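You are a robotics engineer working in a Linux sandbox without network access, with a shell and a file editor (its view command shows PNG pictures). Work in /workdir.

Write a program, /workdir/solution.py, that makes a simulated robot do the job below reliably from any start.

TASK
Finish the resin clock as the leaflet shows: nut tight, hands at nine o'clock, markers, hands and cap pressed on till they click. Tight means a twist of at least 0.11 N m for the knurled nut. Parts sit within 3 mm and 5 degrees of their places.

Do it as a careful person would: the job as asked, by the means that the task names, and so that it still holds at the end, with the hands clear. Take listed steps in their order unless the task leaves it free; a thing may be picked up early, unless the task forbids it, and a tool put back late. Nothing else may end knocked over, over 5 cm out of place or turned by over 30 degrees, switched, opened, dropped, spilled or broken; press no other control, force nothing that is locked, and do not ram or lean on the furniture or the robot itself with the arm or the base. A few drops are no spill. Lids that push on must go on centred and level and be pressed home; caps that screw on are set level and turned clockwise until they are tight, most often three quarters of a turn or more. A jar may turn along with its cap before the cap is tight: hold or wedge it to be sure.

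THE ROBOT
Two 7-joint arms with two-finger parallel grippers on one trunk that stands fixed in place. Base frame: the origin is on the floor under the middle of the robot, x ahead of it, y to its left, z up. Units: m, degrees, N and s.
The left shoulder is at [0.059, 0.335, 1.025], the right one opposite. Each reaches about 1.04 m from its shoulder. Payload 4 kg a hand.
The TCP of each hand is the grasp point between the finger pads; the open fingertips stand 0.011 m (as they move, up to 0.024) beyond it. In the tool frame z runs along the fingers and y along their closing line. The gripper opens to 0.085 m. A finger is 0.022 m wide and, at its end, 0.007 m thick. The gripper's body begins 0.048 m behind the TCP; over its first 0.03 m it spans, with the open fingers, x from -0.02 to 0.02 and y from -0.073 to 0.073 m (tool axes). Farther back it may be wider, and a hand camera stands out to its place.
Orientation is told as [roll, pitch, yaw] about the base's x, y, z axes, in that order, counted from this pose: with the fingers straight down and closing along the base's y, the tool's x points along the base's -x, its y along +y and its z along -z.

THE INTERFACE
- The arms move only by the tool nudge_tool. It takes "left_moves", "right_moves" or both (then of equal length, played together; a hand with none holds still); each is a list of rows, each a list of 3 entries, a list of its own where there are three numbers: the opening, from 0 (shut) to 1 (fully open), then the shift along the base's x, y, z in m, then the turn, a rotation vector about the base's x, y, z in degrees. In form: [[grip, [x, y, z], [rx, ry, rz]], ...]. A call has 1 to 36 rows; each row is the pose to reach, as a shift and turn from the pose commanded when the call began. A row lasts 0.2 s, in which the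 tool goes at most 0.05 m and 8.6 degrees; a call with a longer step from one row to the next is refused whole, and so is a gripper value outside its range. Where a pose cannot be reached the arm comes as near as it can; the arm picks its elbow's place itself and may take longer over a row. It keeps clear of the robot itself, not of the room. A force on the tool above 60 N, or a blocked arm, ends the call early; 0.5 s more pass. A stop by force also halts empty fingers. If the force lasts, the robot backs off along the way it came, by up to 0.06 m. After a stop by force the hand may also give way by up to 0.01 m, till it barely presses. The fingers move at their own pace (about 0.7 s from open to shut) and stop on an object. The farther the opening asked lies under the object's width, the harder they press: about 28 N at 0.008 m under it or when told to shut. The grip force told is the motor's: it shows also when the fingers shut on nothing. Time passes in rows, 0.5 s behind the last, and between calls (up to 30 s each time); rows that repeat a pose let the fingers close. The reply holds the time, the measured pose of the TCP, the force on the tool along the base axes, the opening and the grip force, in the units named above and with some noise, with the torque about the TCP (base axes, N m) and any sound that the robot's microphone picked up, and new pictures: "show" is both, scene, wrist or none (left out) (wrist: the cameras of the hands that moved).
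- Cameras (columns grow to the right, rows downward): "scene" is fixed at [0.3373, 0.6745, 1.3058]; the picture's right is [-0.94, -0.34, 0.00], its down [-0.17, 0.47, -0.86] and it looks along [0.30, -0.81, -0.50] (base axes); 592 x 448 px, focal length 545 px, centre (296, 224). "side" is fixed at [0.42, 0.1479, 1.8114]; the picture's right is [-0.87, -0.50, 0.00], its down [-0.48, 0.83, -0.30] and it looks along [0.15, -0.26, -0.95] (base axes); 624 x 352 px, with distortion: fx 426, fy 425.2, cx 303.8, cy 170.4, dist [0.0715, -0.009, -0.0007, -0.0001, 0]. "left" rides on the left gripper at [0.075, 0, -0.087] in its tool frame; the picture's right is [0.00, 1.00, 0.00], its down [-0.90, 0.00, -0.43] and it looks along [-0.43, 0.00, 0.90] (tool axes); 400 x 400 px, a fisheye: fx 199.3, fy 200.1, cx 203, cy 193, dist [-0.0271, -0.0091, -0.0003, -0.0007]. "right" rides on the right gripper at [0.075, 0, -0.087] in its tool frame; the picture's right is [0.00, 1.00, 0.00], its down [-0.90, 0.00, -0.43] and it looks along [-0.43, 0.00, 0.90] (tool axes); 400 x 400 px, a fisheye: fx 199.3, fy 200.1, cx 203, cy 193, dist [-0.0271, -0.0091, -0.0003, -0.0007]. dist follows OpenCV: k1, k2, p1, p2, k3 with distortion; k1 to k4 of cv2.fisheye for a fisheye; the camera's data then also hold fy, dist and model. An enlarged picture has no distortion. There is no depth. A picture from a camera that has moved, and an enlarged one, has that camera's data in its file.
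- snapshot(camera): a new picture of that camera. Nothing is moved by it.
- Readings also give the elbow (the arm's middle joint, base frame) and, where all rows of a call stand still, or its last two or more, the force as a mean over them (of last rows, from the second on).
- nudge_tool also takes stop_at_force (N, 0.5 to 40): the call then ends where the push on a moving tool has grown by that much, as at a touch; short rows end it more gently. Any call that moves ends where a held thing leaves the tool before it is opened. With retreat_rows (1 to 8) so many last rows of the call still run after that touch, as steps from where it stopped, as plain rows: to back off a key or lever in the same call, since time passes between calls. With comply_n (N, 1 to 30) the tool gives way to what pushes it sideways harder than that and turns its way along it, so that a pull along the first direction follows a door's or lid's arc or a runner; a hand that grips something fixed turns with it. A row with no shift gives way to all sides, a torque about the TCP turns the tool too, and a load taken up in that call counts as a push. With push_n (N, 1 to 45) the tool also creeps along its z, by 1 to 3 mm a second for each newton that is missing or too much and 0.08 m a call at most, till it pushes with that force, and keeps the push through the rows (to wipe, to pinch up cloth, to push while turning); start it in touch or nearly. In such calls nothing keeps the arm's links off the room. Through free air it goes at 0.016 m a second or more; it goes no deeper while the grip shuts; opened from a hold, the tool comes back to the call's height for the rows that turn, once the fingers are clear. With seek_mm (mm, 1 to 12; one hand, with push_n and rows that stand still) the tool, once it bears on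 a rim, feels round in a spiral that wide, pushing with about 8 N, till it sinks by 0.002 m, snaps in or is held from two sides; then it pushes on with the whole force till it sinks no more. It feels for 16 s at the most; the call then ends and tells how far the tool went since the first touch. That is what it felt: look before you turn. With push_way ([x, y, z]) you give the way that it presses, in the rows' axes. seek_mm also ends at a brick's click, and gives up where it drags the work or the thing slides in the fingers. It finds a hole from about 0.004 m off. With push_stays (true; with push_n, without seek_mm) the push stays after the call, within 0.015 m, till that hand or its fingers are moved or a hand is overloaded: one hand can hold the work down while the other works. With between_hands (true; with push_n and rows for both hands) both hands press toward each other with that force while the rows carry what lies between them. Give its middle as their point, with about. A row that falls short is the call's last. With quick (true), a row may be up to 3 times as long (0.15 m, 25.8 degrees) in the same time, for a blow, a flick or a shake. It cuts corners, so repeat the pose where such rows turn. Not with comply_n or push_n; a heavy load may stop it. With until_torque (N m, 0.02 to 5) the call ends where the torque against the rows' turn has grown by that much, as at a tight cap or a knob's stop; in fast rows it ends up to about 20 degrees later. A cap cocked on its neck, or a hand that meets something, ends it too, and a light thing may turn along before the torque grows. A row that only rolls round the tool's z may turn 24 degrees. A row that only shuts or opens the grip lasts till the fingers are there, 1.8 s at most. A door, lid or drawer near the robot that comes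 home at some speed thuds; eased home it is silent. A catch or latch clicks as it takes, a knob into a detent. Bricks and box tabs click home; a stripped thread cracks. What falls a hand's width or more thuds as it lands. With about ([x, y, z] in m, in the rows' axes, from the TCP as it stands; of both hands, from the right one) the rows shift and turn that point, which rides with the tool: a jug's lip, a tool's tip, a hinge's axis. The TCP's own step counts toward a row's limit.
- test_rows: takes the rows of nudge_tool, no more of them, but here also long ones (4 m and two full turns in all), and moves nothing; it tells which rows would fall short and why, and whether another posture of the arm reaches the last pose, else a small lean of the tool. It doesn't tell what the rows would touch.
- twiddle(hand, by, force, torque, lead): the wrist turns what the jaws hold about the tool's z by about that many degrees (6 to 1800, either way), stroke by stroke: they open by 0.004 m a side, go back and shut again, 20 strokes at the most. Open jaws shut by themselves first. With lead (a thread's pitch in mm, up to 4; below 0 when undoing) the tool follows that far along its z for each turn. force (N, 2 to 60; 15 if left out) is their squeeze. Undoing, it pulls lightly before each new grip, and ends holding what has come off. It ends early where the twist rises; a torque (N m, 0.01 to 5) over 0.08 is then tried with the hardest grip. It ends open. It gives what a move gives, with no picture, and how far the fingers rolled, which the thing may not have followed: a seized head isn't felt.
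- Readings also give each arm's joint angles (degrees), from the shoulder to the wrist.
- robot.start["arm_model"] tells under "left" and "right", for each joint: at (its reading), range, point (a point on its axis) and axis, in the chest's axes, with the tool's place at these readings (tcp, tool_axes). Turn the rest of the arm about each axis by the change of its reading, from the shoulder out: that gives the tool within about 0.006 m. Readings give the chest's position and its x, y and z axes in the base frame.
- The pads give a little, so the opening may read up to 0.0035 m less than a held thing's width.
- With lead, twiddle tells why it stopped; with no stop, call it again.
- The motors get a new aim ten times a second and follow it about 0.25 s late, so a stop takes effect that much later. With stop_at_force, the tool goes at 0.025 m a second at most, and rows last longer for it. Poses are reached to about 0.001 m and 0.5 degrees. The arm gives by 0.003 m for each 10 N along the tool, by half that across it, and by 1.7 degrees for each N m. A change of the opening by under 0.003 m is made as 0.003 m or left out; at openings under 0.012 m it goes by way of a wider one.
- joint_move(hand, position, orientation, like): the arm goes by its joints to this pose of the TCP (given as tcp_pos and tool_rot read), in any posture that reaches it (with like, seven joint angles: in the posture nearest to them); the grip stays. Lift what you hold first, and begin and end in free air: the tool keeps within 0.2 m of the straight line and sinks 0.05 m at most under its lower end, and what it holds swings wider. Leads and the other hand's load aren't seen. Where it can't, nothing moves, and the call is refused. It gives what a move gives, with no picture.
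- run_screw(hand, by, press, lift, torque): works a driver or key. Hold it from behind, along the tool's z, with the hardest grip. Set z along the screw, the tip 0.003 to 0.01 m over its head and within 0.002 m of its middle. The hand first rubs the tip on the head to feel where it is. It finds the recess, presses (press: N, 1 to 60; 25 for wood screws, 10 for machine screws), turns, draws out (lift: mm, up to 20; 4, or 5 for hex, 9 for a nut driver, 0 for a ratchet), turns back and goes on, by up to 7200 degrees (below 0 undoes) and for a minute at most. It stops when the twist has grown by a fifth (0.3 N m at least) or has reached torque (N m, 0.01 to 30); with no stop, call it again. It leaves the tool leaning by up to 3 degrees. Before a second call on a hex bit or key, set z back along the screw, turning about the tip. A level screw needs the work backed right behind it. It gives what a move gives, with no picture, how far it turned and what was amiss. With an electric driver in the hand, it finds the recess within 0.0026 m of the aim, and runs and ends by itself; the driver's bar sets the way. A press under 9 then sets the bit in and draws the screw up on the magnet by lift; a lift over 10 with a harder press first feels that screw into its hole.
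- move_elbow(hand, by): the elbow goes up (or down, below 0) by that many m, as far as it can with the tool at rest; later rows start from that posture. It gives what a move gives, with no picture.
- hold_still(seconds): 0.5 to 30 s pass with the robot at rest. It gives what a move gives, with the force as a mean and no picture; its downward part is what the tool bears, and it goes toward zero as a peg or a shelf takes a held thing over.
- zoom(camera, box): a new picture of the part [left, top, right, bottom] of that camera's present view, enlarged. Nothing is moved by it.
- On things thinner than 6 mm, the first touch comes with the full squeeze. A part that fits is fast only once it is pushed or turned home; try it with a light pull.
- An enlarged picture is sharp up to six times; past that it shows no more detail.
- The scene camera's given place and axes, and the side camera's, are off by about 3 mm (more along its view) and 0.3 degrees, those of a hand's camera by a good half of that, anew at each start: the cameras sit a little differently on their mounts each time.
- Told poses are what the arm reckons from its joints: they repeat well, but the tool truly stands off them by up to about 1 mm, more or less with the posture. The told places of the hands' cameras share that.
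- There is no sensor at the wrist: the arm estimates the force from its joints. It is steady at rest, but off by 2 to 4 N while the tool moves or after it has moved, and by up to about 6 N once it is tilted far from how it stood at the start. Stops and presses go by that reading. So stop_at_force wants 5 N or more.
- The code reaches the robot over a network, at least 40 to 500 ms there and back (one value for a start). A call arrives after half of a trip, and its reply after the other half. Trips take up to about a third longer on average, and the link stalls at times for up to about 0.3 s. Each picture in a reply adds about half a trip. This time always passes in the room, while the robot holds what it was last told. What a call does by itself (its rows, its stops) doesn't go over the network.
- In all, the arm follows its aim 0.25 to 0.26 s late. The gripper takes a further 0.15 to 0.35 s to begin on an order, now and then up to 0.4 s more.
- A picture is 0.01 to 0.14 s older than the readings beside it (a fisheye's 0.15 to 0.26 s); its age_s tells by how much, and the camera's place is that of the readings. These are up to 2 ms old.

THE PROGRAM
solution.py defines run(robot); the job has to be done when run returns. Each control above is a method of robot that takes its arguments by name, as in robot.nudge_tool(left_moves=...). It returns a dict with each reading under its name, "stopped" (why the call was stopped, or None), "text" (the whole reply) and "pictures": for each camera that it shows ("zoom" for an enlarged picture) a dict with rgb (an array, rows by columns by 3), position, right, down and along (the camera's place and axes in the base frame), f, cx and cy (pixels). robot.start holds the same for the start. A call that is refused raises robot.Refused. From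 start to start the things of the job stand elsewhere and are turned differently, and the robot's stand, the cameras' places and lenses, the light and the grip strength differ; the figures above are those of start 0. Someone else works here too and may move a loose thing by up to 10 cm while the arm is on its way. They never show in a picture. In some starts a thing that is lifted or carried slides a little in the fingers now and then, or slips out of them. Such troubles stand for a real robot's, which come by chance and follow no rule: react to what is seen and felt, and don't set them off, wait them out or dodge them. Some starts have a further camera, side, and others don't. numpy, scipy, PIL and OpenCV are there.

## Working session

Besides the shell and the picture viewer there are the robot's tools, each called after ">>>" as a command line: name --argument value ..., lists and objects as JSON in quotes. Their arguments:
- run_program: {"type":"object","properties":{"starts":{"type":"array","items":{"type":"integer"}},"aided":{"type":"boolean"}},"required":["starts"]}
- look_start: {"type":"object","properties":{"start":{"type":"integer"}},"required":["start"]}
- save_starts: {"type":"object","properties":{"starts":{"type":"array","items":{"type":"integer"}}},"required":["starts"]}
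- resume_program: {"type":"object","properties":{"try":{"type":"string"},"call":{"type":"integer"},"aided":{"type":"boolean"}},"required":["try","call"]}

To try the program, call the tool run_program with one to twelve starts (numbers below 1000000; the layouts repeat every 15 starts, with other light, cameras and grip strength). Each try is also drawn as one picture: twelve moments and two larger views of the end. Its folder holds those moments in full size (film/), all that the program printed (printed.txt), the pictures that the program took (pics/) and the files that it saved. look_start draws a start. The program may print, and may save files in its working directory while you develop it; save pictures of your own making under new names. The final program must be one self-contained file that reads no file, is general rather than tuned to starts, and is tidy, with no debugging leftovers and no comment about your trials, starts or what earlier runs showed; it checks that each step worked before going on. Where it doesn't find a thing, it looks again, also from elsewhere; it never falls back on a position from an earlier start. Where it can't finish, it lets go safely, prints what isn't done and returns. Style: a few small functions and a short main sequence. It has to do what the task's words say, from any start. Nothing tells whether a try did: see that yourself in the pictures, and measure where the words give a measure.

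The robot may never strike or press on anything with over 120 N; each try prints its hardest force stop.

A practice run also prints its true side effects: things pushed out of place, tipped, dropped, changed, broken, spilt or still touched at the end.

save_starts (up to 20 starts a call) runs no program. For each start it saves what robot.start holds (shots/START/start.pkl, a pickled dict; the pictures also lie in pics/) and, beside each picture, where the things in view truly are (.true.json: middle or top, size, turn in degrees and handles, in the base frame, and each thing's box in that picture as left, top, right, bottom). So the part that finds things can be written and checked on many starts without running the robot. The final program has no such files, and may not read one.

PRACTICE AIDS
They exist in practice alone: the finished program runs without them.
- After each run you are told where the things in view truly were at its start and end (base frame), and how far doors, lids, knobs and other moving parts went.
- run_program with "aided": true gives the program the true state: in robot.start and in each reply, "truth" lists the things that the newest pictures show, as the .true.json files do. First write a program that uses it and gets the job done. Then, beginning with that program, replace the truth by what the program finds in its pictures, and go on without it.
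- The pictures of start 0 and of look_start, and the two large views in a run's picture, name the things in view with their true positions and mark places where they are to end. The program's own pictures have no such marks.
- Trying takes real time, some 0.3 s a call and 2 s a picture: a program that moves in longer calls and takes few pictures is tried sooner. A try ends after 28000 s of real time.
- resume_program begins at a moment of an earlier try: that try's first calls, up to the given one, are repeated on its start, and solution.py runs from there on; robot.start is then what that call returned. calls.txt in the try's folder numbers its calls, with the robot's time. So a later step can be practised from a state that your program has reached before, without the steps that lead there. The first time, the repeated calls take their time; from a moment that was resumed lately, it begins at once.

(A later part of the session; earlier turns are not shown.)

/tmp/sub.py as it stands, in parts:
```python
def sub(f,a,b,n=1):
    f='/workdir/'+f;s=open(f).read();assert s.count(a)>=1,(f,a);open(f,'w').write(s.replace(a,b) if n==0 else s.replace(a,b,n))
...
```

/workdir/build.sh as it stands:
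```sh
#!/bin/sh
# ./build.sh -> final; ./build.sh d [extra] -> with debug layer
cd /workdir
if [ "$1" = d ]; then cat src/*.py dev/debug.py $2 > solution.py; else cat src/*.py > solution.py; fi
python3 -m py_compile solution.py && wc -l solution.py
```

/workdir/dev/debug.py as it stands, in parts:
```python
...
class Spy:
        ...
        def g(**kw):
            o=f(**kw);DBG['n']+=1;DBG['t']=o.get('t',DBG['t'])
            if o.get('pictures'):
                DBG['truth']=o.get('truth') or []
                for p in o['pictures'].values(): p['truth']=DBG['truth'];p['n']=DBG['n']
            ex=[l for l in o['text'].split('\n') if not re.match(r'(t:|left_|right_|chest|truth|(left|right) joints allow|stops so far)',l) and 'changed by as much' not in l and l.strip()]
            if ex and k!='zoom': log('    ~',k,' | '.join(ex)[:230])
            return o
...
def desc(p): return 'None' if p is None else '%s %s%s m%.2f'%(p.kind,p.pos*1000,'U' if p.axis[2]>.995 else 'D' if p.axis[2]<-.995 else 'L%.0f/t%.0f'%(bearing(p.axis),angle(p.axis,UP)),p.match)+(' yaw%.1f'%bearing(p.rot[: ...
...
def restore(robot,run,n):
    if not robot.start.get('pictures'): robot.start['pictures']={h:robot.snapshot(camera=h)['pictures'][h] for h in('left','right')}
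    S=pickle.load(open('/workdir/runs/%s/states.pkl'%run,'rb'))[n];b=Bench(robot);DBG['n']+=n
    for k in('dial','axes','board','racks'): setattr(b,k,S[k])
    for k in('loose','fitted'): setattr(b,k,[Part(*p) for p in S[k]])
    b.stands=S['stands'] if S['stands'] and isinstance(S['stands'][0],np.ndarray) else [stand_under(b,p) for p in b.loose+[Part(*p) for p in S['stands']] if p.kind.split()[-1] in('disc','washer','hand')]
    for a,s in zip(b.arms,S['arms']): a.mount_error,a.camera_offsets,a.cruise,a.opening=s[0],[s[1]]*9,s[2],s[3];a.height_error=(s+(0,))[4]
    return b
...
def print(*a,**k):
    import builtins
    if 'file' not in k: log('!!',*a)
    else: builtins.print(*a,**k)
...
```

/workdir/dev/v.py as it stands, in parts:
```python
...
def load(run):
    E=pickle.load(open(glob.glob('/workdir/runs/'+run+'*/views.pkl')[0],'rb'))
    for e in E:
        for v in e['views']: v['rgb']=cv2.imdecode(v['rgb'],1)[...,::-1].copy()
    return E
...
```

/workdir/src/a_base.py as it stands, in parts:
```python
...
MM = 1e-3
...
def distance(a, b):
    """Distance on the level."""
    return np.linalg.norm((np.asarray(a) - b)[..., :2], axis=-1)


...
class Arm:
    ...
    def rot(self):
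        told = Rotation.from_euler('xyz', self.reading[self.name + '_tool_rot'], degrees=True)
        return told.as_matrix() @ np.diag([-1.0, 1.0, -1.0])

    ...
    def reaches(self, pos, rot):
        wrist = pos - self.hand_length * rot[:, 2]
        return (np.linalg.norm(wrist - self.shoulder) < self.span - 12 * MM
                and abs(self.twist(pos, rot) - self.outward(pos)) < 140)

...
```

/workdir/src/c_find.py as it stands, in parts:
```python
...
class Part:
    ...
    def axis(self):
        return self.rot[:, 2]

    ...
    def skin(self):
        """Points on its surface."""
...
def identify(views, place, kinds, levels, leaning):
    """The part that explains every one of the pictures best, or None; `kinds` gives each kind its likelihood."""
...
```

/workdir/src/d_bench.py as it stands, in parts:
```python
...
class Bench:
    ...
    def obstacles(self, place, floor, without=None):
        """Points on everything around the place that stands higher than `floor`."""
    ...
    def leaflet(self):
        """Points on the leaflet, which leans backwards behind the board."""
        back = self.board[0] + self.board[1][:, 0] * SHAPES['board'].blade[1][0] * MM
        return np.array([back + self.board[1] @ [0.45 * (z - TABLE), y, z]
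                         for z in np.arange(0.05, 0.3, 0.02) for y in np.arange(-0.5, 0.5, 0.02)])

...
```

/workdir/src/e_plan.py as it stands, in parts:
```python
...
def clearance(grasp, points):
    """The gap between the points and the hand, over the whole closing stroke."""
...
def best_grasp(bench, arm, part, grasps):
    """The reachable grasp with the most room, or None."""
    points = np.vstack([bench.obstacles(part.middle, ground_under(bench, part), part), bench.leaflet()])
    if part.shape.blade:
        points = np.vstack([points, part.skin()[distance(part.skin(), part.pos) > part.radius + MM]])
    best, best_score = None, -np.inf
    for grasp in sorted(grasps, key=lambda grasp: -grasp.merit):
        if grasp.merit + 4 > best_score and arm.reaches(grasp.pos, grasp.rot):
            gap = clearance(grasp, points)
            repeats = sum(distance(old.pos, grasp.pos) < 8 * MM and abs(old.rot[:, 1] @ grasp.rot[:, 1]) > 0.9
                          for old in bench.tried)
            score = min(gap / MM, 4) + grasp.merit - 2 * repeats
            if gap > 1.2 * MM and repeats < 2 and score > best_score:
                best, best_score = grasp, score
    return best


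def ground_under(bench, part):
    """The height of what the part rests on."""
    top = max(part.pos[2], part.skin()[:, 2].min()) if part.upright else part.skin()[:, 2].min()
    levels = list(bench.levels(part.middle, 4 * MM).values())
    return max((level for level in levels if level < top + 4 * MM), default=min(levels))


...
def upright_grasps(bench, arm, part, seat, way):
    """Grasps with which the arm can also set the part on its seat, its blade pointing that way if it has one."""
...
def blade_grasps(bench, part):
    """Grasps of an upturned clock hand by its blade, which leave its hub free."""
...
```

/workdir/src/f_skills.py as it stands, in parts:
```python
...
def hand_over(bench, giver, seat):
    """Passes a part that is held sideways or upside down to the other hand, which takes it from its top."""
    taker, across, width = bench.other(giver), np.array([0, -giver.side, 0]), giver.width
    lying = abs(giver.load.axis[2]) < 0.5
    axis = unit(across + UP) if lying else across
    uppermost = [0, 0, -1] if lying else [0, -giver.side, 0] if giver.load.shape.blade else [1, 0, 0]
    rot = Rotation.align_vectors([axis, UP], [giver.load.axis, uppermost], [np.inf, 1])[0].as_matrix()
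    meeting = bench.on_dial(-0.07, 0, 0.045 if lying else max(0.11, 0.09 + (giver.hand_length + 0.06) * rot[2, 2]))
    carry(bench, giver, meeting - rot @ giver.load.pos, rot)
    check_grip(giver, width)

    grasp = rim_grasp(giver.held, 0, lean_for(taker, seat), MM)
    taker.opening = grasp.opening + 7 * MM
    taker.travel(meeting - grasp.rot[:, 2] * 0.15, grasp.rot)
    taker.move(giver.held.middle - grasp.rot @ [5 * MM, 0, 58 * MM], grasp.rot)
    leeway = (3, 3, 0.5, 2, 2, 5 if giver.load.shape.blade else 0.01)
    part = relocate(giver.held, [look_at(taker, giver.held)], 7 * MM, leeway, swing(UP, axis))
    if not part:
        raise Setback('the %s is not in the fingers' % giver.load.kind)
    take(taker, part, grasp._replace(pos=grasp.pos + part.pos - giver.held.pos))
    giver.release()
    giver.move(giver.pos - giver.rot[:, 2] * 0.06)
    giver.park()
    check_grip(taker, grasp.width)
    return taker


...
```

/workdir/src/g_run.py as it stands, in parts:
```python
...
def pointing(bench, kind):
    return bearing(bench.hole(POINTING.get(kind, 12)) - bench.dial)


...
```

```bash
cd /workdir; cat src/g_run.py; cat dev/debug.py dev/inject.py; cat dev/off.py; cat /tmp/t4.py
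```

```text
# ---------------------------------------------------------------- the steps of the leaflet

# Height of each part's seating face above the dial once it is fitted
STACK = {'centre disc': 0, 'washer': 5 * MM, 'nut': 7 * MM, 'hour hand': 15.5 * MM, 'minute hand': 23 * MM, 'cap': 31 * MM}
POINTING = {'hour hand': 9, 'minute hand': 12}
SHAFT_TOP = SHAFT[-1][2] * MM
PIN = 8 * MM
NUT_TORQUE = 0.21


def next_hour(bench, kind, arm):
    """The free hole of this marker's kind that suits this arm better than the other."""
    free = [hour for hour in HOLES if (hour % 3 == 0) == (kind == 'brass marker')
            and all(distance(part.pos, bench.hole(hour)) > 10 * MM for part in bench.fitted)]
    return min(free, key=lambda hour: distance(bench.hole(hour), arm.shoulder) ** 8
               - distance(bench.hole(hour), bench.other(arm).shoulder) ** 8)


def set_marker(bench, kind):
    arm = fetch(bench, kind, lambda arm: bench.hole(next_hour(bench, kind, arm)))
    hour = next_hour(bench, kind, arm)
    hole = bench.hole(hour)
    hover = hole - heading(arm.outward(hole)) * 22 * MM + UP * 23 * MM
    carry(bench, arm, *upright_pose(arm, hover, 0))
    view = arm.look((hole + arm.held.middle) / 2, 32 * MM)
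    hole = measure_seat(Shape([], [(0, 0, *HOLES[hour][2:])]), view, hole)
    gauge(bench, arm, hole + unit(bench.dial - hole) * 14 * MM, 0)
    measure_load(arm, view)
    arm.clicked = False
    hole = mate(arm, hole, 0, PIN, PIN - 1.3 * MM, 2.2 * MM)
    arm.push(20)
    marker = Part(kind, hole, np.eye(3))
    arm.release()
    bench.last_seen = hole
    if lean_for(arm, hole) > 32:
        arm = bench.use(bench.other(arm))
        arm.clicked = bench.other(arm).clicked
    press_home(arm, kind, hole + UP * marker.height, 0)
    bench.fitted.append(marker)


def stack_shape(bench):
    """The shaft with the last part that was put on it."""
    below = [(part.radius / MM, STACK[part.kind] / MM, (STACK[part.kind] + part.height) / MM, 0.5)
             for part in bench.fitted if part.kind in STACK][-1:]
    level = below[0][2] if below else 0
    return Shape(below + [(radius, max(bottom, level), top, blunt) for radius, bottom, top, blunt in SHAFT if top > level + 1])


def pointing(bench, kind):
    return bearing(bench.hole(POINTING.get(kind, 12)) - bench.dial)


def thread_on(bench, arm):
    """Lowers the held part over the shaft and keeps hold of it. Returns the part as it is to end."""
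    kind = arm.load.kind
    way = pointing(bench, kind)
    if kind not in TOE_RISE:
        gauge(bench, arm, bench.on_dial(-45 * MM, -45 * MM), way)
    pos, rot = upright_pose(arm, bench.dial + UP * (SHAFT_TOP + 9 * MM), way)
    carry(bench, arm, pos + turn(UP, arm.twist(pos, rot)) @ [-24 * MM, 26 * MM, 0], rot)
    shaft = measure_seat(stack_shape(bench), arm.look(bench.dial + UP * 15 * MM, 30 * MM), bench.dial)
    measure_load(arm, arm.look(arm.held.skin().mean(0), 50 * MM if kind in POINTING else 30 * MM))
    arm.clicked = False
    entered = SHAFT_TOP - 1.5 * MM if kind == 'cap' else min(STACK[kind] + 11 * MM, SHAFT_TOP - 6 * MM)
    shaft = mate(arm, shaft, way, SHAFT_TOP + (0 if kind == 'cap' else 4 * MM), entered, 1.5 * MM)
    bench.last_seen = shaft
    return Part(kind, shaft + UP * STACK[kind], turn(UP, way))


def fetch_for_shaft(bench, kind):
    return fetch(bench, kind, lambda arm: bench.dial, pointing(bench, kind))


def lay_on(bench, kind):
    arm = fetch_for_shaft(bench, kind)
    part = thread_on(bench, arm)
    arm.release()
    excess = press(arm, part.pos + UP * part.height, 12 * MM) - part.pos[2] - part.height
    if abs(excess) > 2.5 * MM:
        raise Setback('the %s stands %.0f mm off its seat' % (kind, excess / MM))
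    bench.fitted.append(part)


def start_nut(bench):
    """Sets the nut on the thread. It only takes hold with one face down; with the other it slides through."""
    arm = fetch_for_shaft(bench, 'nut')
    for _ in range(3):
        nut = thread_on(bench, arm)
        if arm.held.pos[2] > nut.pos[2] + 3 * MM:
            arm.release()
            arm.rise()
            return nut
        arm.load = arm.load.flipped()
        arm = hand_over(bench, arm, bench.dial)
    raise Setback('the nut does not take hold of the thread')


def screw_on(bench, kind):
    nut = start_nut(bench)
    arm = bench.arm_for(nut.pos)
    lean = arm.least_lean(nut.pos + UP * 20 * MM, 0)
    rot = attitude(arm.outward(nut.pos), lean)
    arm.opening = 32 * MM
    started = relocate(nut.moved(UP * 6 * MM, np.eye(3)), [close_look(arm, nut.moved(UP * 20 * MM, np.eye(3)), rot)],
                       4 * MM, (2, 2, 0.3, 0.01, 0.01, 0.01))
    if not started:
        raise Setback('the nut is not on the thread')
    stops = 0
    for rise in (7, 4.5, 4, 4, 4, 4, 4, 4):
        arm.move(pad_pose(at_height(started.pos, nut.pos[2] + (2 if stops else rise) * MM), rot, HALF_PAD, 20 * MM), rot)
        reply = arm.call(arm.robot.twiddle, hand=arm.name, by=120 if stops else 900, force=15, torque=NUT_TORQUE, lead=1.25)
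        arm.opening = arm.width
        stops += 'rose' in reply['text']
        if stops == 3:
            break
    excess = press(arm, at_height(started.pos, nut.pos[2] + nut.height), 12 * MM) - nut.pos[2] - nut.height
    if not stops or abs(excess) > 2 * MM:
        raise Unfinished('the nut is not tight')
    bench.fitted.append(nut)
    follow_dial(bench)


def press_on(bench, kind):
    arm = fetch_for_shaft(bench, kind)
    part = thread_on(bench, arm)
    arm.push(14)
    arm.release()
    press_home(arm, kind, part.pos + UP * part.height, 0 if kind == 'cap' else 8 * MM)
    if kind in POINTING:
        set_time(bench, arm, part)
    bench.fitted.append(part)


def set_time(bench, arm, hand):
    """Checks where the fitted hand points and turns it by its hub if it is off."""
    for _ in range(4):
        arm.opening = FULL_OPENING
        view = arm.look_from([0, 0, 0.2], hand.skin().mean(0), 0.08)
        found = relocate(hand, [view], 3 * MM, (2, 2, 0.1, 0.01, 0.01, 5))
        error = found and wrap(bearing(found.rot[:, 0]) - bearing(hand.rot[:, 0]))
        if found and abs(error) < 2:
            return
        grasp = found and best_grasp(bench, arm, found, upright_grasps(bench, arm, found, hand.pos, bearing(hand.rot[:, 0])))
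        if grasp:
            arm.opening = grasp.opening + 7 * MM
            close_look(arm, found, grasp.rot)
            take(arm, found, grasp)
            arm.move(found.pos + turn(UP, -error) @ (arm.pos - found.pos), turn(UP, -error) @ arm.rot)
            arm.release()
    raise Unfinished('the %s could not be set to %d' % (hand.kind, POINTING[hand.kind]))


LEAFLET = [('brass marker', set_marker), ('white marker', set_marker), ('centre disc', lay_on), ('washer', lay_on),
           ('nut', screw_on), ('hour hand', press_on), ('minute hand', press_on), ('cap', press_on)]


def free_hands(bench):
    """Puts down whatever is still held and lifts both hands clear."""
    for arm in bench.arms:
        if arm.load is not None:
            bench.last_seen = arm.held.pos
            if arm.width > 2 * MM and bench.other(arm).load is None:
                put_down(bench, bench.use(arm))
            else:
                arm.release()
        arm.rise()


def persevere(bench, kind, step):
    """Repeats a step after setbacks."""
    for attempt in range(8):
        try:
            free_hands(bench)
            if attempt:
                look_around(bench)
            return step(bench, kind)
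        except (Setback, bench.robot.Refused) as trouble:
            print('%s: %s; trying again' % (kind, trouble))
    raise Unfinished('the %s could not be fitted' % kind)


def run(robot):
    bench = Bench(robot)
    try:
        survey(bench)
        for kind, step in LEAFLET:
            for _ in range(KIT[kind]):
                persevere(bench, kind, step)
        print('The clock is finished.')
    except (Unfinished, Setback, robot.Refused) as trouble:
        print('Stopped: %s. Not fitted: %s.' % (trouble, ', '.join(kind for kind in KIT if bench.count(kind) < KIT[kind])))
        free_hands(bench)
    for arm in bench.arms:
        arm.park()

# ======== debug layer
import pickle,re,traceback,time as _time
np.set_printoptions(suppress=True,linewidth=200,precision=1,floatmode='fixed')
DBG=dict(t=0,truth=[],views=[],n=0,ids=[],states={})
def log(*a):
    with open('log.txt','a') as f: print('%d/%.0f'%(DBG['n'],DBG['t']),*a,file=f)
class Spy:
    def __init__(s,r): s.r=r;s.start=dict(r.start);s.Refused=r.Refused
    def __getattr__(s,k):
        f=getattr(s.r,k)
        def g(**kw):
            o=f(**kw);DBG['n']+=1;DBG['t']=o.get('t',DBG['t'])
            if o.get('pictures'):
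                DBG['truth']=o.get('truth') or []
                for p in o['pictures'].values(): p['truth']=DBG['truth'];p['n']=DBG['n']
            ex=[l for l in o['text'].split('\n') if not re.match(r'(t:|left_|right_|chest|truth|(left|right) joints allow|stops so far)',l) and 'changed by as much' not in l and l.strip()]
            if ex and k!='zoom': log('    ~',k,' | '.join(ex)[:230])
            return o
        return g
def desc(p): return 'None' if p is None else '%s %s%s m%.2f'%(p.kind,p.pos*1000,'U' if p.axis[2]>.995 else 'D' if p.axis[2]<-.995 else 'L%.0f/t%.0f'%(bearing(p.axis),angle(p.axis,UP)),p.match)+(' yaw%.1f'%bearing(p.rot[:,0]) if p.shape.blade else '')
def bbox_centre(p):
    if p.kind=='hour hand': return p.pos+p.rot@[0.0225,0,0.0035]
    return p.pos+p.axis*(p.height+p.shape.cylinders[-1][1]*MM)/2
def vs_truth(p,views,place=None):
    T=[t for v in views for t in v.get('truth',[])];c=place if p is None else bbox_centre(p)
    T=[t for t in T if np.linalg.norm(t['centre']-c)<0.025]
    if not T: return 'truth:none'
    t=min(T,key=lambda t:np.linalg.norm(t['centre']-c));e=(c-t['centre'])*1000
    bad=p is None or t['name'].split()[-1]!=p.kind.split()[-1] or t['name'][0]!=p.kind[0] and 'marker' in p.kind or np.linalg.norm(e)>3.5 or ('marker' in p.kind and abs(t['tilt']-angle(p.axis,UP))>20)
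    return 'truth:%s err%s tilt%s%s'%(t['name'] if bad else '',e,t['tilt'],' BAD' if bad else '')
def keep(tag,views,**more):
    DBG['views'].append(dict(tag=tag,n=DBG['n'],views=[{k:cv2.imencode('.jpg',v[...,::-1],[1,96])[1] if k=='rgb' else v for k,v in w.items() if isinstance(k,str) and k!='tones'} for w in views],**{k:(v.kind,v.pos,v.rot) if isinstance(v,Part) else v for k,v in more.items()}))
def hook(name):
    def deco(h):
        f=globals()[name];globals()[name]=lambda *a,**k:h(f,*a,**k)
    return deco
@hook('identify')
def _(f,views,place,kinds,levels,leaning):
    p=f(views,place,kinds,levels,leaning)
    if p or not leaning: log('identify'+' LEAN'*leaning,place[:2]*1000,desc(p),vs_truth(p,views,place));keep('id',views,part=p,place=place,kinds=kinds,levels=levels)
    return p
@hook('relocate')
def _(f,part,views,span,leeway,frame=np.eye(3)):
    p=f(part,views,span,leeway,frame);log('  relocate',desc(p),'shift',p and (p.pos-part.pos)*1000,'turn %.1f'%(angle(p.axis,part.axis) if p else 0),vs_truth(p,views,part.middle));keep('re',views,part=p,prior=part,span=span,leeway=leeway,frame=frame);return p
@hook('measure_seat')
def _(f,shape,view,expected):
    p=f(shape,view,expected);log('  seat',p*1000,'shift',(p-expected)*1000,'m%.2f'%refine(shape,[view],p,np.eye(3),(3,3,.1,.01,.01,.01),(0.7,))[0]);keep('seat',[view],shape=tuple(shape),pos=p,prior=expected);return p
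@hook('take_stock')
def _(f,bench,views,least,dial_too):
    log('take_stock',least,'missing',bench.missing())
    def gen():
        for v in views: keep('tile',[v]);yield v
    f(bench,gen(),least,dial_too);log('stock done; missing',bench.missing())
@hook('survey')
def _(f,bench):
    f(bench);log('dial',bench.dial*1000,'yaw %.1f'%bearing(bench.axes[:,0]),'board',bench.board[0]*1000,'racks',[(r[0]-bench.dial)[:2]*1000 for r in bench.racks],'mount',[a.mount_error*1000 for a in bench.arms],'height err %.1f'%(bench.arms[0].height_error*1000))
@hook('pick')
def _(f,bench,arm,part,grasp,any_width=False):
    log('pick',arm.name,desc(part),'twist %.0f lean %.0f open %.0f'%(arm.twist(grasp.pos,grasp.rot)-arm.outward(grasp.pos),90-angle(grasp.rot[:,0],UP),grasp.opening*1000),'rough' if any_width else 'rise %.1f'%(1e3*(pad_corners(*grasp[:3])[:2].mean(0)-part.pos)@part.axis),'grazing'*int(grasp.grazing));f(bench,arm,part,grasp,any_width)
@hook('take')
def _(f,arm,part,grasp,any_width=False):
    try: f(arm,part,grasp,any_width)
    finally: log('  take',arm.name,'off',(arm.pos-grasp.pos)@grasp.rot*1000,'w%.1f'%(arm.width*1000),'F',np.array(arm.reading[arm.name+'_contact_force']))
@hook('gauge')
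def _(f,bench,arm,spot,way):
    a=arm.load.pos;f(bench,arm,spot,way);log('  gauge',arm.rot@(arm.load.pos-a)*1000)
@hook('mate')
def _(f,arm,seat,*a):
    n=DBG['n']
    try: r=f(arm,seat,*a)
    finally: log('  mate tries %.0f at'%((DBG['n']-n)/4),(arm.held.pos-seat)*1000,'lean %.0f'%angle(arm.rot[:,2],-UP))
    return r
@hook('press')
def _(f,arm,top,opening,force=0):
    h=f(arm,top,opening,force);log('  press',force,'excess %.1f'%((h-top[2])*1000),'clicked' if arm.clicked else '');return h
@hook('put_down')
def _(f,bench,arm):
    log('put_down',arm.name);f(bench,arm)
@hook('persevere')
def _(f,bench,kind,step):
    P=lambda L:[(p.kind,p.pos,p.rot) for p in L]
    DBG['states'][DBG['n']]=dict(dial=bench.dial.copy(),axes=bench.axes,board=bench.board,racks=bench.racks,stands=bench.stands,loose=P(bench.loose),fitted=P(bench.fitted),arms=[(a.mount_error,np.median(a.camera_offsets,axis=0),a.cruise,a.opening,a.height_error) for a in bench.arms])
    pickle.dump(DBG['states'],open('states.pkl','wb'))
    log('== step',kind,bench.count(kind)+1);f(bench,kind,step)
def restore(robot,run,n):
    if not robot.start.get('pictures'): robot.start['pictures']={h:robot.snapshot(camera=h)['pictures'][h] for h in('left','right')}
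    S=pickle.load(open('/workdir/runs/%s/states.pkl'%run,'rb'))[n];b=Bench(robot);DBG['n']+=n
    for k in('dial','axes','board','racks'): setattr(b,k,S[k])
    for k in('loose','fitted'): setattr(b,k,[Part(*p) for p in S[k]])
    b.stands=S['stands'] if S['stands'] and isinstance(S['stands'][0],np.ndarray) else [stand_under(b,p) for p in b.loose+[Part(*p) for p in S['stands']] if p.kind.split()[-1] in('disc','washer','hand')]
    for a,s in zip(b.arms,S['arms']): a.mount_error,a.camera_offsets,a.cruise,a.opening=s[0],[s[1]]*9,s[2],s[3];a.height_error=(s+(0,))[4]
    return b
def carry_on(b,steps=99):
    todo=[(kind,step) for kind,step in LEAFLET for _ in range(KIT[kind]-b.count(kind))]
    for kind,step in todo[:steps]: persevere(b,kind,step)
def print(*a,**k):
    import builtins
    if 'file' not in k: log('!!',*a)
    else: builtins.print(*a,**k)
_run=run
def run(robot):
    t0=_time.time()
    try: (globals().get('experiment') or _run)(Spy(robot))
    except Exception: log('CRASH',traceback.format_exc())
    finally:
        import resource;log('real %.0f s, cpu %.0f, rss %.0f'%(_time.time()-t0,_time.process_time(),resource.getrusage(0).ru_maxrss/1e3))
        pickle.dump(DBG['views'],open('views.pkl','wb'))
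@hook('hand_over')
def _(f,bench,giver,seat):
    log('hand_over from',giver.name,'load axis',giver.load.axis);return f(bench,giver,seat)
@hook('drag')
def _(f,bench,part,way):
    log('drag',desc(part),'way',way);f(bench,part,way)
def resume(robot):
    if not robot.start.get('pictures'): robot.start['pictures']={h:robot.snapshot(camera=h)['pictures'][h] for h in('left','right')}
    return Arm(robot,'left'),Arm(robot,'right')
@hook('follow_dial')
def _(f,bench):
    f(bench);log('dial now',bench.dial*1000,'yaw %.1f'%bearing(bench.axes[:,0]))

# ======== own fault injection: opens the fingers during a carry
import os
START=int(re.search(r'start(\d+)',os.getcwd()).group(1)) if re.search(r'start(\d+)',os.getcwd()) else 0
RNG=np.random.default_rng(START+SEED if 'SEED' in globals() else START)
INJ=dict(left={},count=None,on=False)
@hook('carry')
def _(f,bench,arm,pos,rot):
    k=arm.load.kind
    if INJ['count'] is None and INJ['left'].get(k,0)>0: INJ['count']=int(RNG.integers(1,20));INJ['left'][k]-=1
    INJ['on']=True
    try: f(bench,arm,pos,rot)
    finally: INJ['on']=False
_follow=Arm.follow
def follow(arm,route,**o):
    if INJ['on'] and INJ['count'] is not None:
        if INJ['count']>=min(len(route)-1,21): INJ['count']=max(0,INJ['count']-(len(route)-1))
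        else:
            k=INJ['count'];INJ['count']=None;(p0,r0),*poses=route[:k+5]
            g=(arm.width+5*MM)/FULL_OPENING
            rows=[[float(g if i>=k-1 else 0),[float(v) for v in p-p0],[float(v) for v in Rotation.from_matrix(r@r0.T).as_rotvec(degrees=True)]] for i,(p,r) in enumerate(poses)]
            rows+=[[float(g)]+rows[-1][1:]]*2
            arm.call(arm.robot.nudge_tool,**{arm.name+'_moves':rows})
            log('!! INJECTED drop of',arm.load.kind,'row',k,'at',arm.held.pos*1000)
            arm.opening=g*FULL_OPENING;arm.move(arm.pos+UP*.03);arm.grip(0)
            raise Setback('injected drop')
    return _follow(arm,route,**o)
Arm.follow=follow
def flat_test(robot,drops=2,kinds=('centre disc','washer','nut','hour hand','minute hand','cap')):
    b=Bench(robot);survey(b);globals()['follow_dial']=lambda b:None
    INJ['left']={k:drops for k in kinds}
    for kind,step in LEAFLET[2:]:
        try: persevere(b,kind,step)
        except Unfinished as e:
            print('UNFINISHED',e);free_hands(b);b.fitted.append(Part(kind,b.dial+UP*STACK[kind],np.eye(3)))
        INJ['count']=None
    for a in b.arms: a.park()
"""offline bench from a saved state"""
import sys,pickle,time;A=sys.argv[1:];sys.argv=['x']
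exec(open('/workdir/dev/v.py').read().split("if __name__")[0])
D=open('/workdir/dev/debug.py').read();exec(D[D.index('def desc'):D.index('def keep')]);DBG=dict(n=0);exec(D[D.index('def restore'):D.index('def carry_on')])
np.set_printoptions(suppress=True,linewidth=200,precision=1,floatmode='fixed')
class Fake: start=pickle.load(open('/workdir/shots/0/start.pkl','rb'))
def gd(arm,part,g):
    if g is None: return 'None'
    l=(part.middle-g.pos)@g.rot*1000
    return '%s facing %.0f lean %.0f along %.1f depth %.1f w %.1f open %.1f'%(arm.name,bearing(g.rot[:,0]),90-angle(g.rot[:,0],UP),l[0]+11,tip_length(g.width)*1000-l[2],g.width*1000,g.opening*1000)
exec(open('/workdir/dev/off.py').read())
def show(b,p,t=''):
    out=[]
    for a in b.arms:
        t0=time.time();g=best_grasp(b,a,p,upright_grasps(b,a,p,b.dial,pointing(b,p.kind)))
        if g is None and p.shape.blade: g=best_grasp(b,a,p,blade_grasps(b,p))
        out.append(gd(a,p,g)+(' rise %.1f gr %d'%(1e3*(pad_corners(*g[:3])[:2].mean(0)-p.pos)@p.axis,g.grazing) if g else '')+' %.1fs'%(time.time()-t0))
    print(t,p.kind,'tilt %.0f'%angle(p.axis,UP),' | '.join(out))
for run in ('028_start25','028_start35','025_start4'):
    b=restore(Fake,run,min(pickle.load(open('/workdir/runs/%s/states.pkl'%run,'rb'))));b.loose=[p for p in b.loose if 'marker' not in p.kind]
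    for p in b.loose: show(b,p)
for run,n0,ns in (('028_start28',928,(945,)),('028_start35',162,(184,)),('028_start35',508,(526,555)),('028_start32',645,(666,701)),('028_start31',632,(649,)),('028_start31',200,(220,))):
    b=restore(Fake,run,n0)
    for e in load(run):
        if e['tag']=='id' and e['n'] in ns:
            lost={k:1 for k,w in e['kinds'].items() if w==1};p=max(identify(e['views'],e['place'],lost,e['levels'],False),identify(e['views'],e['place'],lost,e['levels'],True),key=lambda p:p.match if p else 0)
            b.loose=[q for q in b.loose if q.kind!=p.kind];show(b,p,'%d m%.2f'%(e['n'],p.match))
for side in (1,-1):
    ax=np.array([0,-side,0]);la=np.array([-.2,0,.98])
    print(side,Rotation.align_vectors([ax,UP],[la,[0,-side,0]],[np.inf,1])[0].as_matrix()[:,0])
```

```bash
cd /workdir; cat dev/sub.py; sed -i 's/\[0, -giver.side, 0\] if giver.load.shape.blade/[0, giver.side, 0] if giver.load.shape.blade/' src/f_skills.py; ./build.sh d; cat > /tmp/t5.py <<'E'
exec(open('/workdir/dev/off.py').read())
P={}
for run,n0,ns in (('028_start32',645,(701,)),('028_start31',632,(649,))):
    b=restore(Fake,run,n0)
    for e in load(run):
        if e['tag']=='id' and e['n'] in ns:
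            lost={k:1 for k,w in e['kinds'].items() if w==1};p=max(identify(e['views'],e['place'],lost,e['levels'],False),identify(e['views'],e['place'],lost,e['levels'],True),key=lambda p:p.match if p else 0)
            b.loose=[q for q in b.loose if q.kind!=p.kind]
            print(run,desc(p),'dial',b.dial*1000,'dist',distance(p.pos,b.dial)*1000,'ground',ground_under(b,p)*1000,'x axis',p.rot[:,0],'z',p.axis)
            for a in b.arms:
                gs=list(blade_grasps(b,p)) if p.axis[2]<0 else list(upright_grasps(b,a,p,b.dial,pointing(b,p.kind)))
                pts=np.vstack([b.obstacles(p.middle, ground_under(b, p), p), b.leaflet()])
                own=p.skin()[distance(p.skin(), p.pos) > p.radius + MM]
                r=[(a.reaches(g.pos,g.rot),round(clearance(g,pts)*1000,1),round(clearance(g,own)*1000,1)) for g in gs]
                print(a.name,len(gs),sorted(r,key=lambda x:(-x[0],-min(x[1:])))[:6])
E
python3 /tmp/t5.py
```

```text
def sub(f,a,b,n=1):
    f='/workdir/'+f;s=open(f).read();assert s.count(a)>=1,(f,a);open(f,'w').write(s.replace(a,b) if n==0 else s.replace(a,b,n))
def fn(f,name,new):
    """replace a top-level function"""
    import re
    f='/workdir/'+f;s=open(f).read();m=re.search(r'^def %s\(.*?(?=^\S|\Z)'%name,s,re.S|re.M) ;assert m,name
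    a=m.start();m2=re.search(r'\n\n\n|\Z',s[a:]);b=a+m2.start()
    open(f,'w').write(s[:a]+new.strip('\n')+(s[b:] if s[b:].strip() else '\n'))
1656 solution.py
028_start32 hour hand [ 688.2 -272.2  759.5]L-123/t171 m0.73 yaw-9.4 dial [ 729.2 -129.6  774.0] dist 148.42382284770753 ground 751.9874289833934 x axis [ 1.0 -0.2 -0.1] z [-0.1 -0.1 -1.0]Traceback (most recent call last):
  File "/tmp/t5.py", line 15, in <module>
    print(a.name,len(gs),sorted(r,key=lambda x:(-x[0],-min(x[1:])))[:6])
                         ~~~~~~^^^^^^^^^^^^^^^^^^^^^^^^^^^^^^^^^^^^
  File "/tmp/t5.py", line 15, in <lambda>
    print(a.name,len(gs),sorted(r,key=lambda x:(-x[0],-min(x[1:])))[:6])
                                                ^^^^^
TypeError: The numpy boolean negative, the `-` operator, is not supported, use the `~` operator or the logical_not function instead.
```

```bash
cd /workdir; sed -i 's/r=\[(a.reaches(g.pos,g.rot),round(clearance(g,pts)\*1000,1),round(clearance(g,own)\*1000,1))/r=[(int(a.reaches(g.pos,g.rot)),float(round(clearance(g,pts)*1000,1)),float(round(clearance(g,own)*1000,1)))/' /tmp/t5.py; python3 /tmp/t5.py; python3 dev/v.py 400 2 028_start32 701; cp pics/a.png pics/b.png; python3 dev/v.py 400 2 028_start31 649
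```

```text
028_start32 hour hand [ 688.2 -272.2  759.5]L-123/t171 m0.73 yaw-9.4 dial [ 729.2 -129.6  774.0] dist 148.42382284770753 ground 751.9874289833934 x axis [ 1.0 -0.2 -0.1] z [-0.1 -0.1 -1.0]
left 24 [(0, -1.5, -0.1), (0, -2.5, -0.2), (0, -2.6, -0.3), (0, -3.0, -0.3), (0, -3.9, -0.3), (0, -4.1, -0.3)]
right 24 [(1, -2.6, -0.3), (1, -3.0, -0.3), (1, -3.9, -0.3), (1, -4.1, -0.3), (1, -4.4, -0.3), (1, -4.9, -0.3)]
028_start31 minute hand [ 725.8 -263.3  773.8]L-102/t22 m0.72 yaw-45.3 dial [ 729.7 -129.4  773.7] dist 133.97258223875897 ground 751.7374289833932 x axis [ 0.7 -0.7 -0.2] z [-0.1 -0.4  0.9]
left 332 [(1, 2.2, 0.0), (1, 4.1, 0.0), (1, 2.5, 0.0), (1, 4.3, 0.0), (1, 2.7, 0.0), (1, 4.4, 0.0)]
right 786 [(1, 4.2, 0.1), (1, 4.2, 0.1), (1, 2.5, 0.0), (1, 3.1, 0.0), (1, 2.3, 0.0), (1, 3.8, 0.0)]
```

View /workdir/pics/b.png

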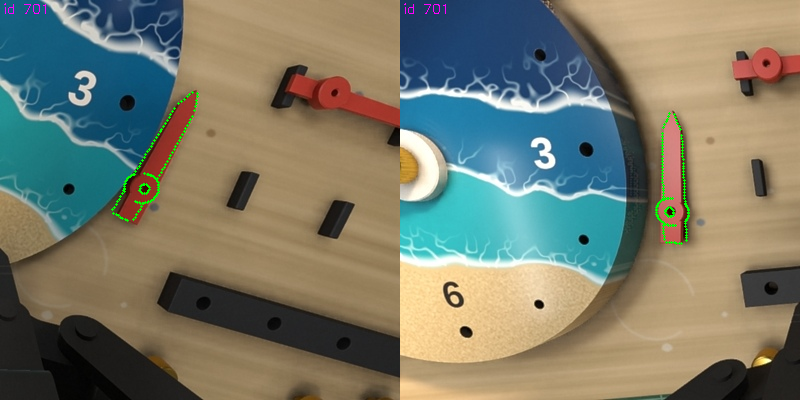

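View /workdir/pics/a.png

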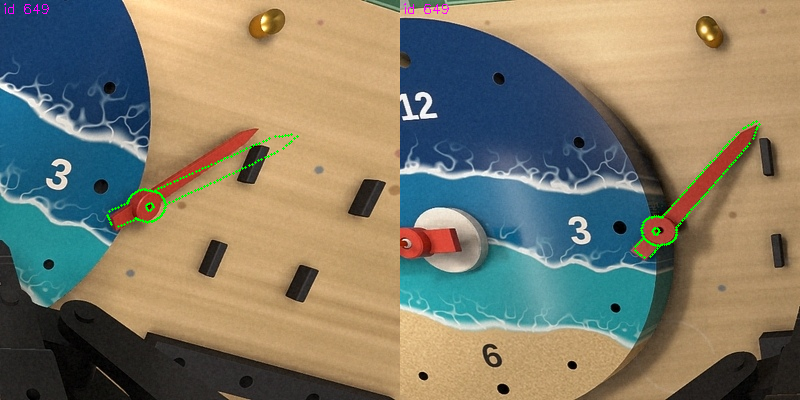

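```bash
cd /workdir; cat > /tmp/p.py <<'E'
exec(open('/workdir/dev/sub.py').read())
sub('src/e_plan.py','''    if part.shape.blade:
        points = np.vstack([points, part.skin()[distance(part.skin(), part.pos) > part.radius + MM]])
''','''    if part.shape.blade and part.upright:
        blade = np.linalg.norm(np.cross(part.skin() - part.pos, part.axis), axis=1) > part.radius + MM
        points = np.vstack([points, part.skin()[blade]])
''')
sub('src/g_run.py',"except (Setback, bench.robot.Refused) as trouble:","except (Setback, bench.robot.Refused, ValueError) as trouble:")
E
python3 /tmp/p.py; ./build.sh d; python3 /tmp/t4.py 2>&1 | cut -c1-230; cat dev/s.py
```

```text
1657 solution.py
 washer tilt 0 left facing 1 lean 21 along 5.8 depth 4.2 w 25.0 open 35.0 rise -5.0 gr 0 0.3s | right facing 4 lean 36 along 5.5 depth 3.4 w 25.0 open 35.0 rise -5.0 gr 0 0.4s
 nut tilt 1 left facing -10 lean 21 along 4.7 depth 1.4 w 20.4 open 30.4 rise 1.0 gr 0 0.2s | right facing 34 lean 30 along 3.7 depth 1.3 w 20.4 open 30.4 rise 1.0 gr 0 0.3s
 centre disc tilt 1 left facing -19 lean 21 along 6.2 depth 5.1 w 42.0 open 52.0 rise -4.5 gr 0 0.3s | right facing 30 lean 24 along 6.0 depth 5.0 w 42.0 open 52.0 rise -4.5 gr 0 0.3s
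 cap tilt 0 None 0.2s | right facing 2 lean 18 along 5.4 depth 2.5 w 14.0 open 24.0 rise 1.0 gr 0 0.3s
 minute hand tilt 1 None 0.1s | right facing -91 lean 14 along 5.8 depth 3.1 w 18.0 open 28.0 rise -1.0 gr 0 0.2s
 hour hand tilt 0 None 0.1s | right facing -92 lean 15 along 5.8 depth 3.1 w 18.0 open 28.0 rise -1.0 gr 0 0.2s
 washer tilt 0 left facing -0 lean 15 along 6.2 depth 4.5 w 25.0 open 35.0 rise -5.0 gr 0 0.3s | right facing 6 lean 45 along 5.7 depth 2.7 w 25.0 open 35.0 rise -5.0 gr 0 0.4s
 centre disc tilt 0 left facing -16 lean 15 along 6.5 depth 5.5 w 42.0 open 52.0 rise -4.5 gr 0 0.3s | right facing 32 lean 27 along 5.9 depth 4.9 w 42.0 open 52.0 rise -4.5 gr 0 0.3s
 nut tilt 0 left facing 5 lean 15 along 5.4 depth 1.6 w 20.4 open 30.4 rise 1.0 gr 0 0.2s | None 0.3s
 cap tilt 0 None 0.3s | right facing 2 lean 15 along 5.7 depth 2.6 w 14.0 open 24.0 rise 1.0 gr 0 0.3s
 hour hand tilt 1 None 0.1s | right facing -92 lean 16 along 5.8 depth 3.1 w 18.0 open 28.0 rise -1.0 gr 0 0.2s
 minute hand tilt 1 None 0.2s | right facing -87 lean 14 along 5.8 depth 3.1 w 18.0 open 28.0 rise -1.0 gr 0 0.2s
 washer tilt 0 left facing -1 lean 15 along 6.2 depth 4.5 w 25.0 open 35.0 rise -5.0 gr 0 0.3s | right facing 6 lean 45 along 5.7 depth 2.7 w 25.0 open 35.0 rise -5.0 gr 0 0.4s
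 centre disc tilt 1 left facing -16 lean 15 along 6.5 depth 5.5 w 42.0 open 52.0 rise -4.5 gr 0 0.3s | right facing 32 lean 27 along 5.9 depth 4.9 w 42.0 open 52.0 rise -4.5 gr 0 0.3s
 nut tilt 0 left facing -6 lean 15 along 5.4 depth 1.6 w 20.4 open 30.4 rise 1.0 gr 0 0.3s | right facing 39 lean 45 along 3.6 depth 0.6 w 20.4 open 30.4 rise 1.0 gr 0 0.3s
 cap tilt 92 None 0.0s | None 0.0s
 minute hand tilt 1 None 0.2s | right facing -87 lean 14 along 5.8 depth 3.1 w 18.0 open 28.0 rise -1.0 gr 0 0.2s
 hour hand tilt 0 None 0.1s | right facing -92 lean 15 along 5.8 depth 3.1 w 18.0 open 28.0 rise -1.0 gr 0 0.2s
945 m0.73 washer tilt 26 left facing -7 lean 52 along 2.3 depth 0.2 w 25.0 open 35.0 rise -0.2 gr 1 0.2s | right facing -7 lean 52 along 2.4 depth 0.2 w 25.0 open 35.0 rise -0.3 gr 1 0.3s
184 m0.81 centre disc tilt 17 left facing -44 lean 4 along 4.9 depth -0.2 w 42.0 open 52.0 rise 1.4 gr 0 0.3s | right facing 68 lean 40 along 4.5 depth 1.6 w 42.0 open 52.0 rise -0.8 gr 0 0.2s
526 m0.76 hour hand tilt 89 None 0.0s | None 0.0s
555 m0.76 hour hand tilt 89 None 0.0s | None 0.0s
666 m0.69 hour hand tilt 10 None 0.1s | right facing -44 lean 25 along 5.1 depth 1.5 w 18.0 open 28.0 rise 0.5 gr 0 0.2s
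701 m0.73 hour hand tilt 171 None 0.0s | None 0.1s
649 m0.72 minute hand tilt 22 left facing -60 lean 30 along 3.3 depth 0.3 w 18.0 open 28.0 rise 1.0 gr 0 0.1s | right facing -47 lean 3 along 5.3 depth 1.2 w 18.0 open 28.0 rise 1.0 gr 0 0.3s
220 m0.65 washer tilt 0 left facing -28 lean 21 along 3.1 depth 0.8 w 25.0 open 35.0 rise -0.8 gr 1 0.2s | right facing 24 lean 15 along 3.1 depth 1.1 w 25.0 open 35.0 rise -0.8 gr 1 0.3s
1 [-1.0  0.2  0.0]
-1 [-1.0 -0.2  0.0]
"""python3 dev/s.py RUNPREFIX : short summary of each try's log"""
import sys,glob,re
for d in sorted(glob.glob('/workdir/runs/'+sys.argv[1]+'*')):
    try: T=open(d+'/log.txt').read()
    except Exception: print(d,'no log');continue
    L=[l for l in T.split('\n') if re.match(r'\d+/\d+ ',l)]
    steps=[l for l in L if '== step' in l]
    print('##',d.split('/')[-1],'steps',len(steps),'handovers',sum('hand_over' in l for l in L),'last',steps[-1] if steps else '',[l for l in L if ' real ' in l])
    for l in L:
        if '!!' in l or 'BAD' in l and 'truth:none' not in l or 'force' in l and '60' in l and '~' in l: print('  ',l[:190])
    if 'CRASH' in T: print('\n'.join(x for x in T[T.index('CRASH'):].split('\n') if x.strip() and '^^' not in x)[-420:])
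```

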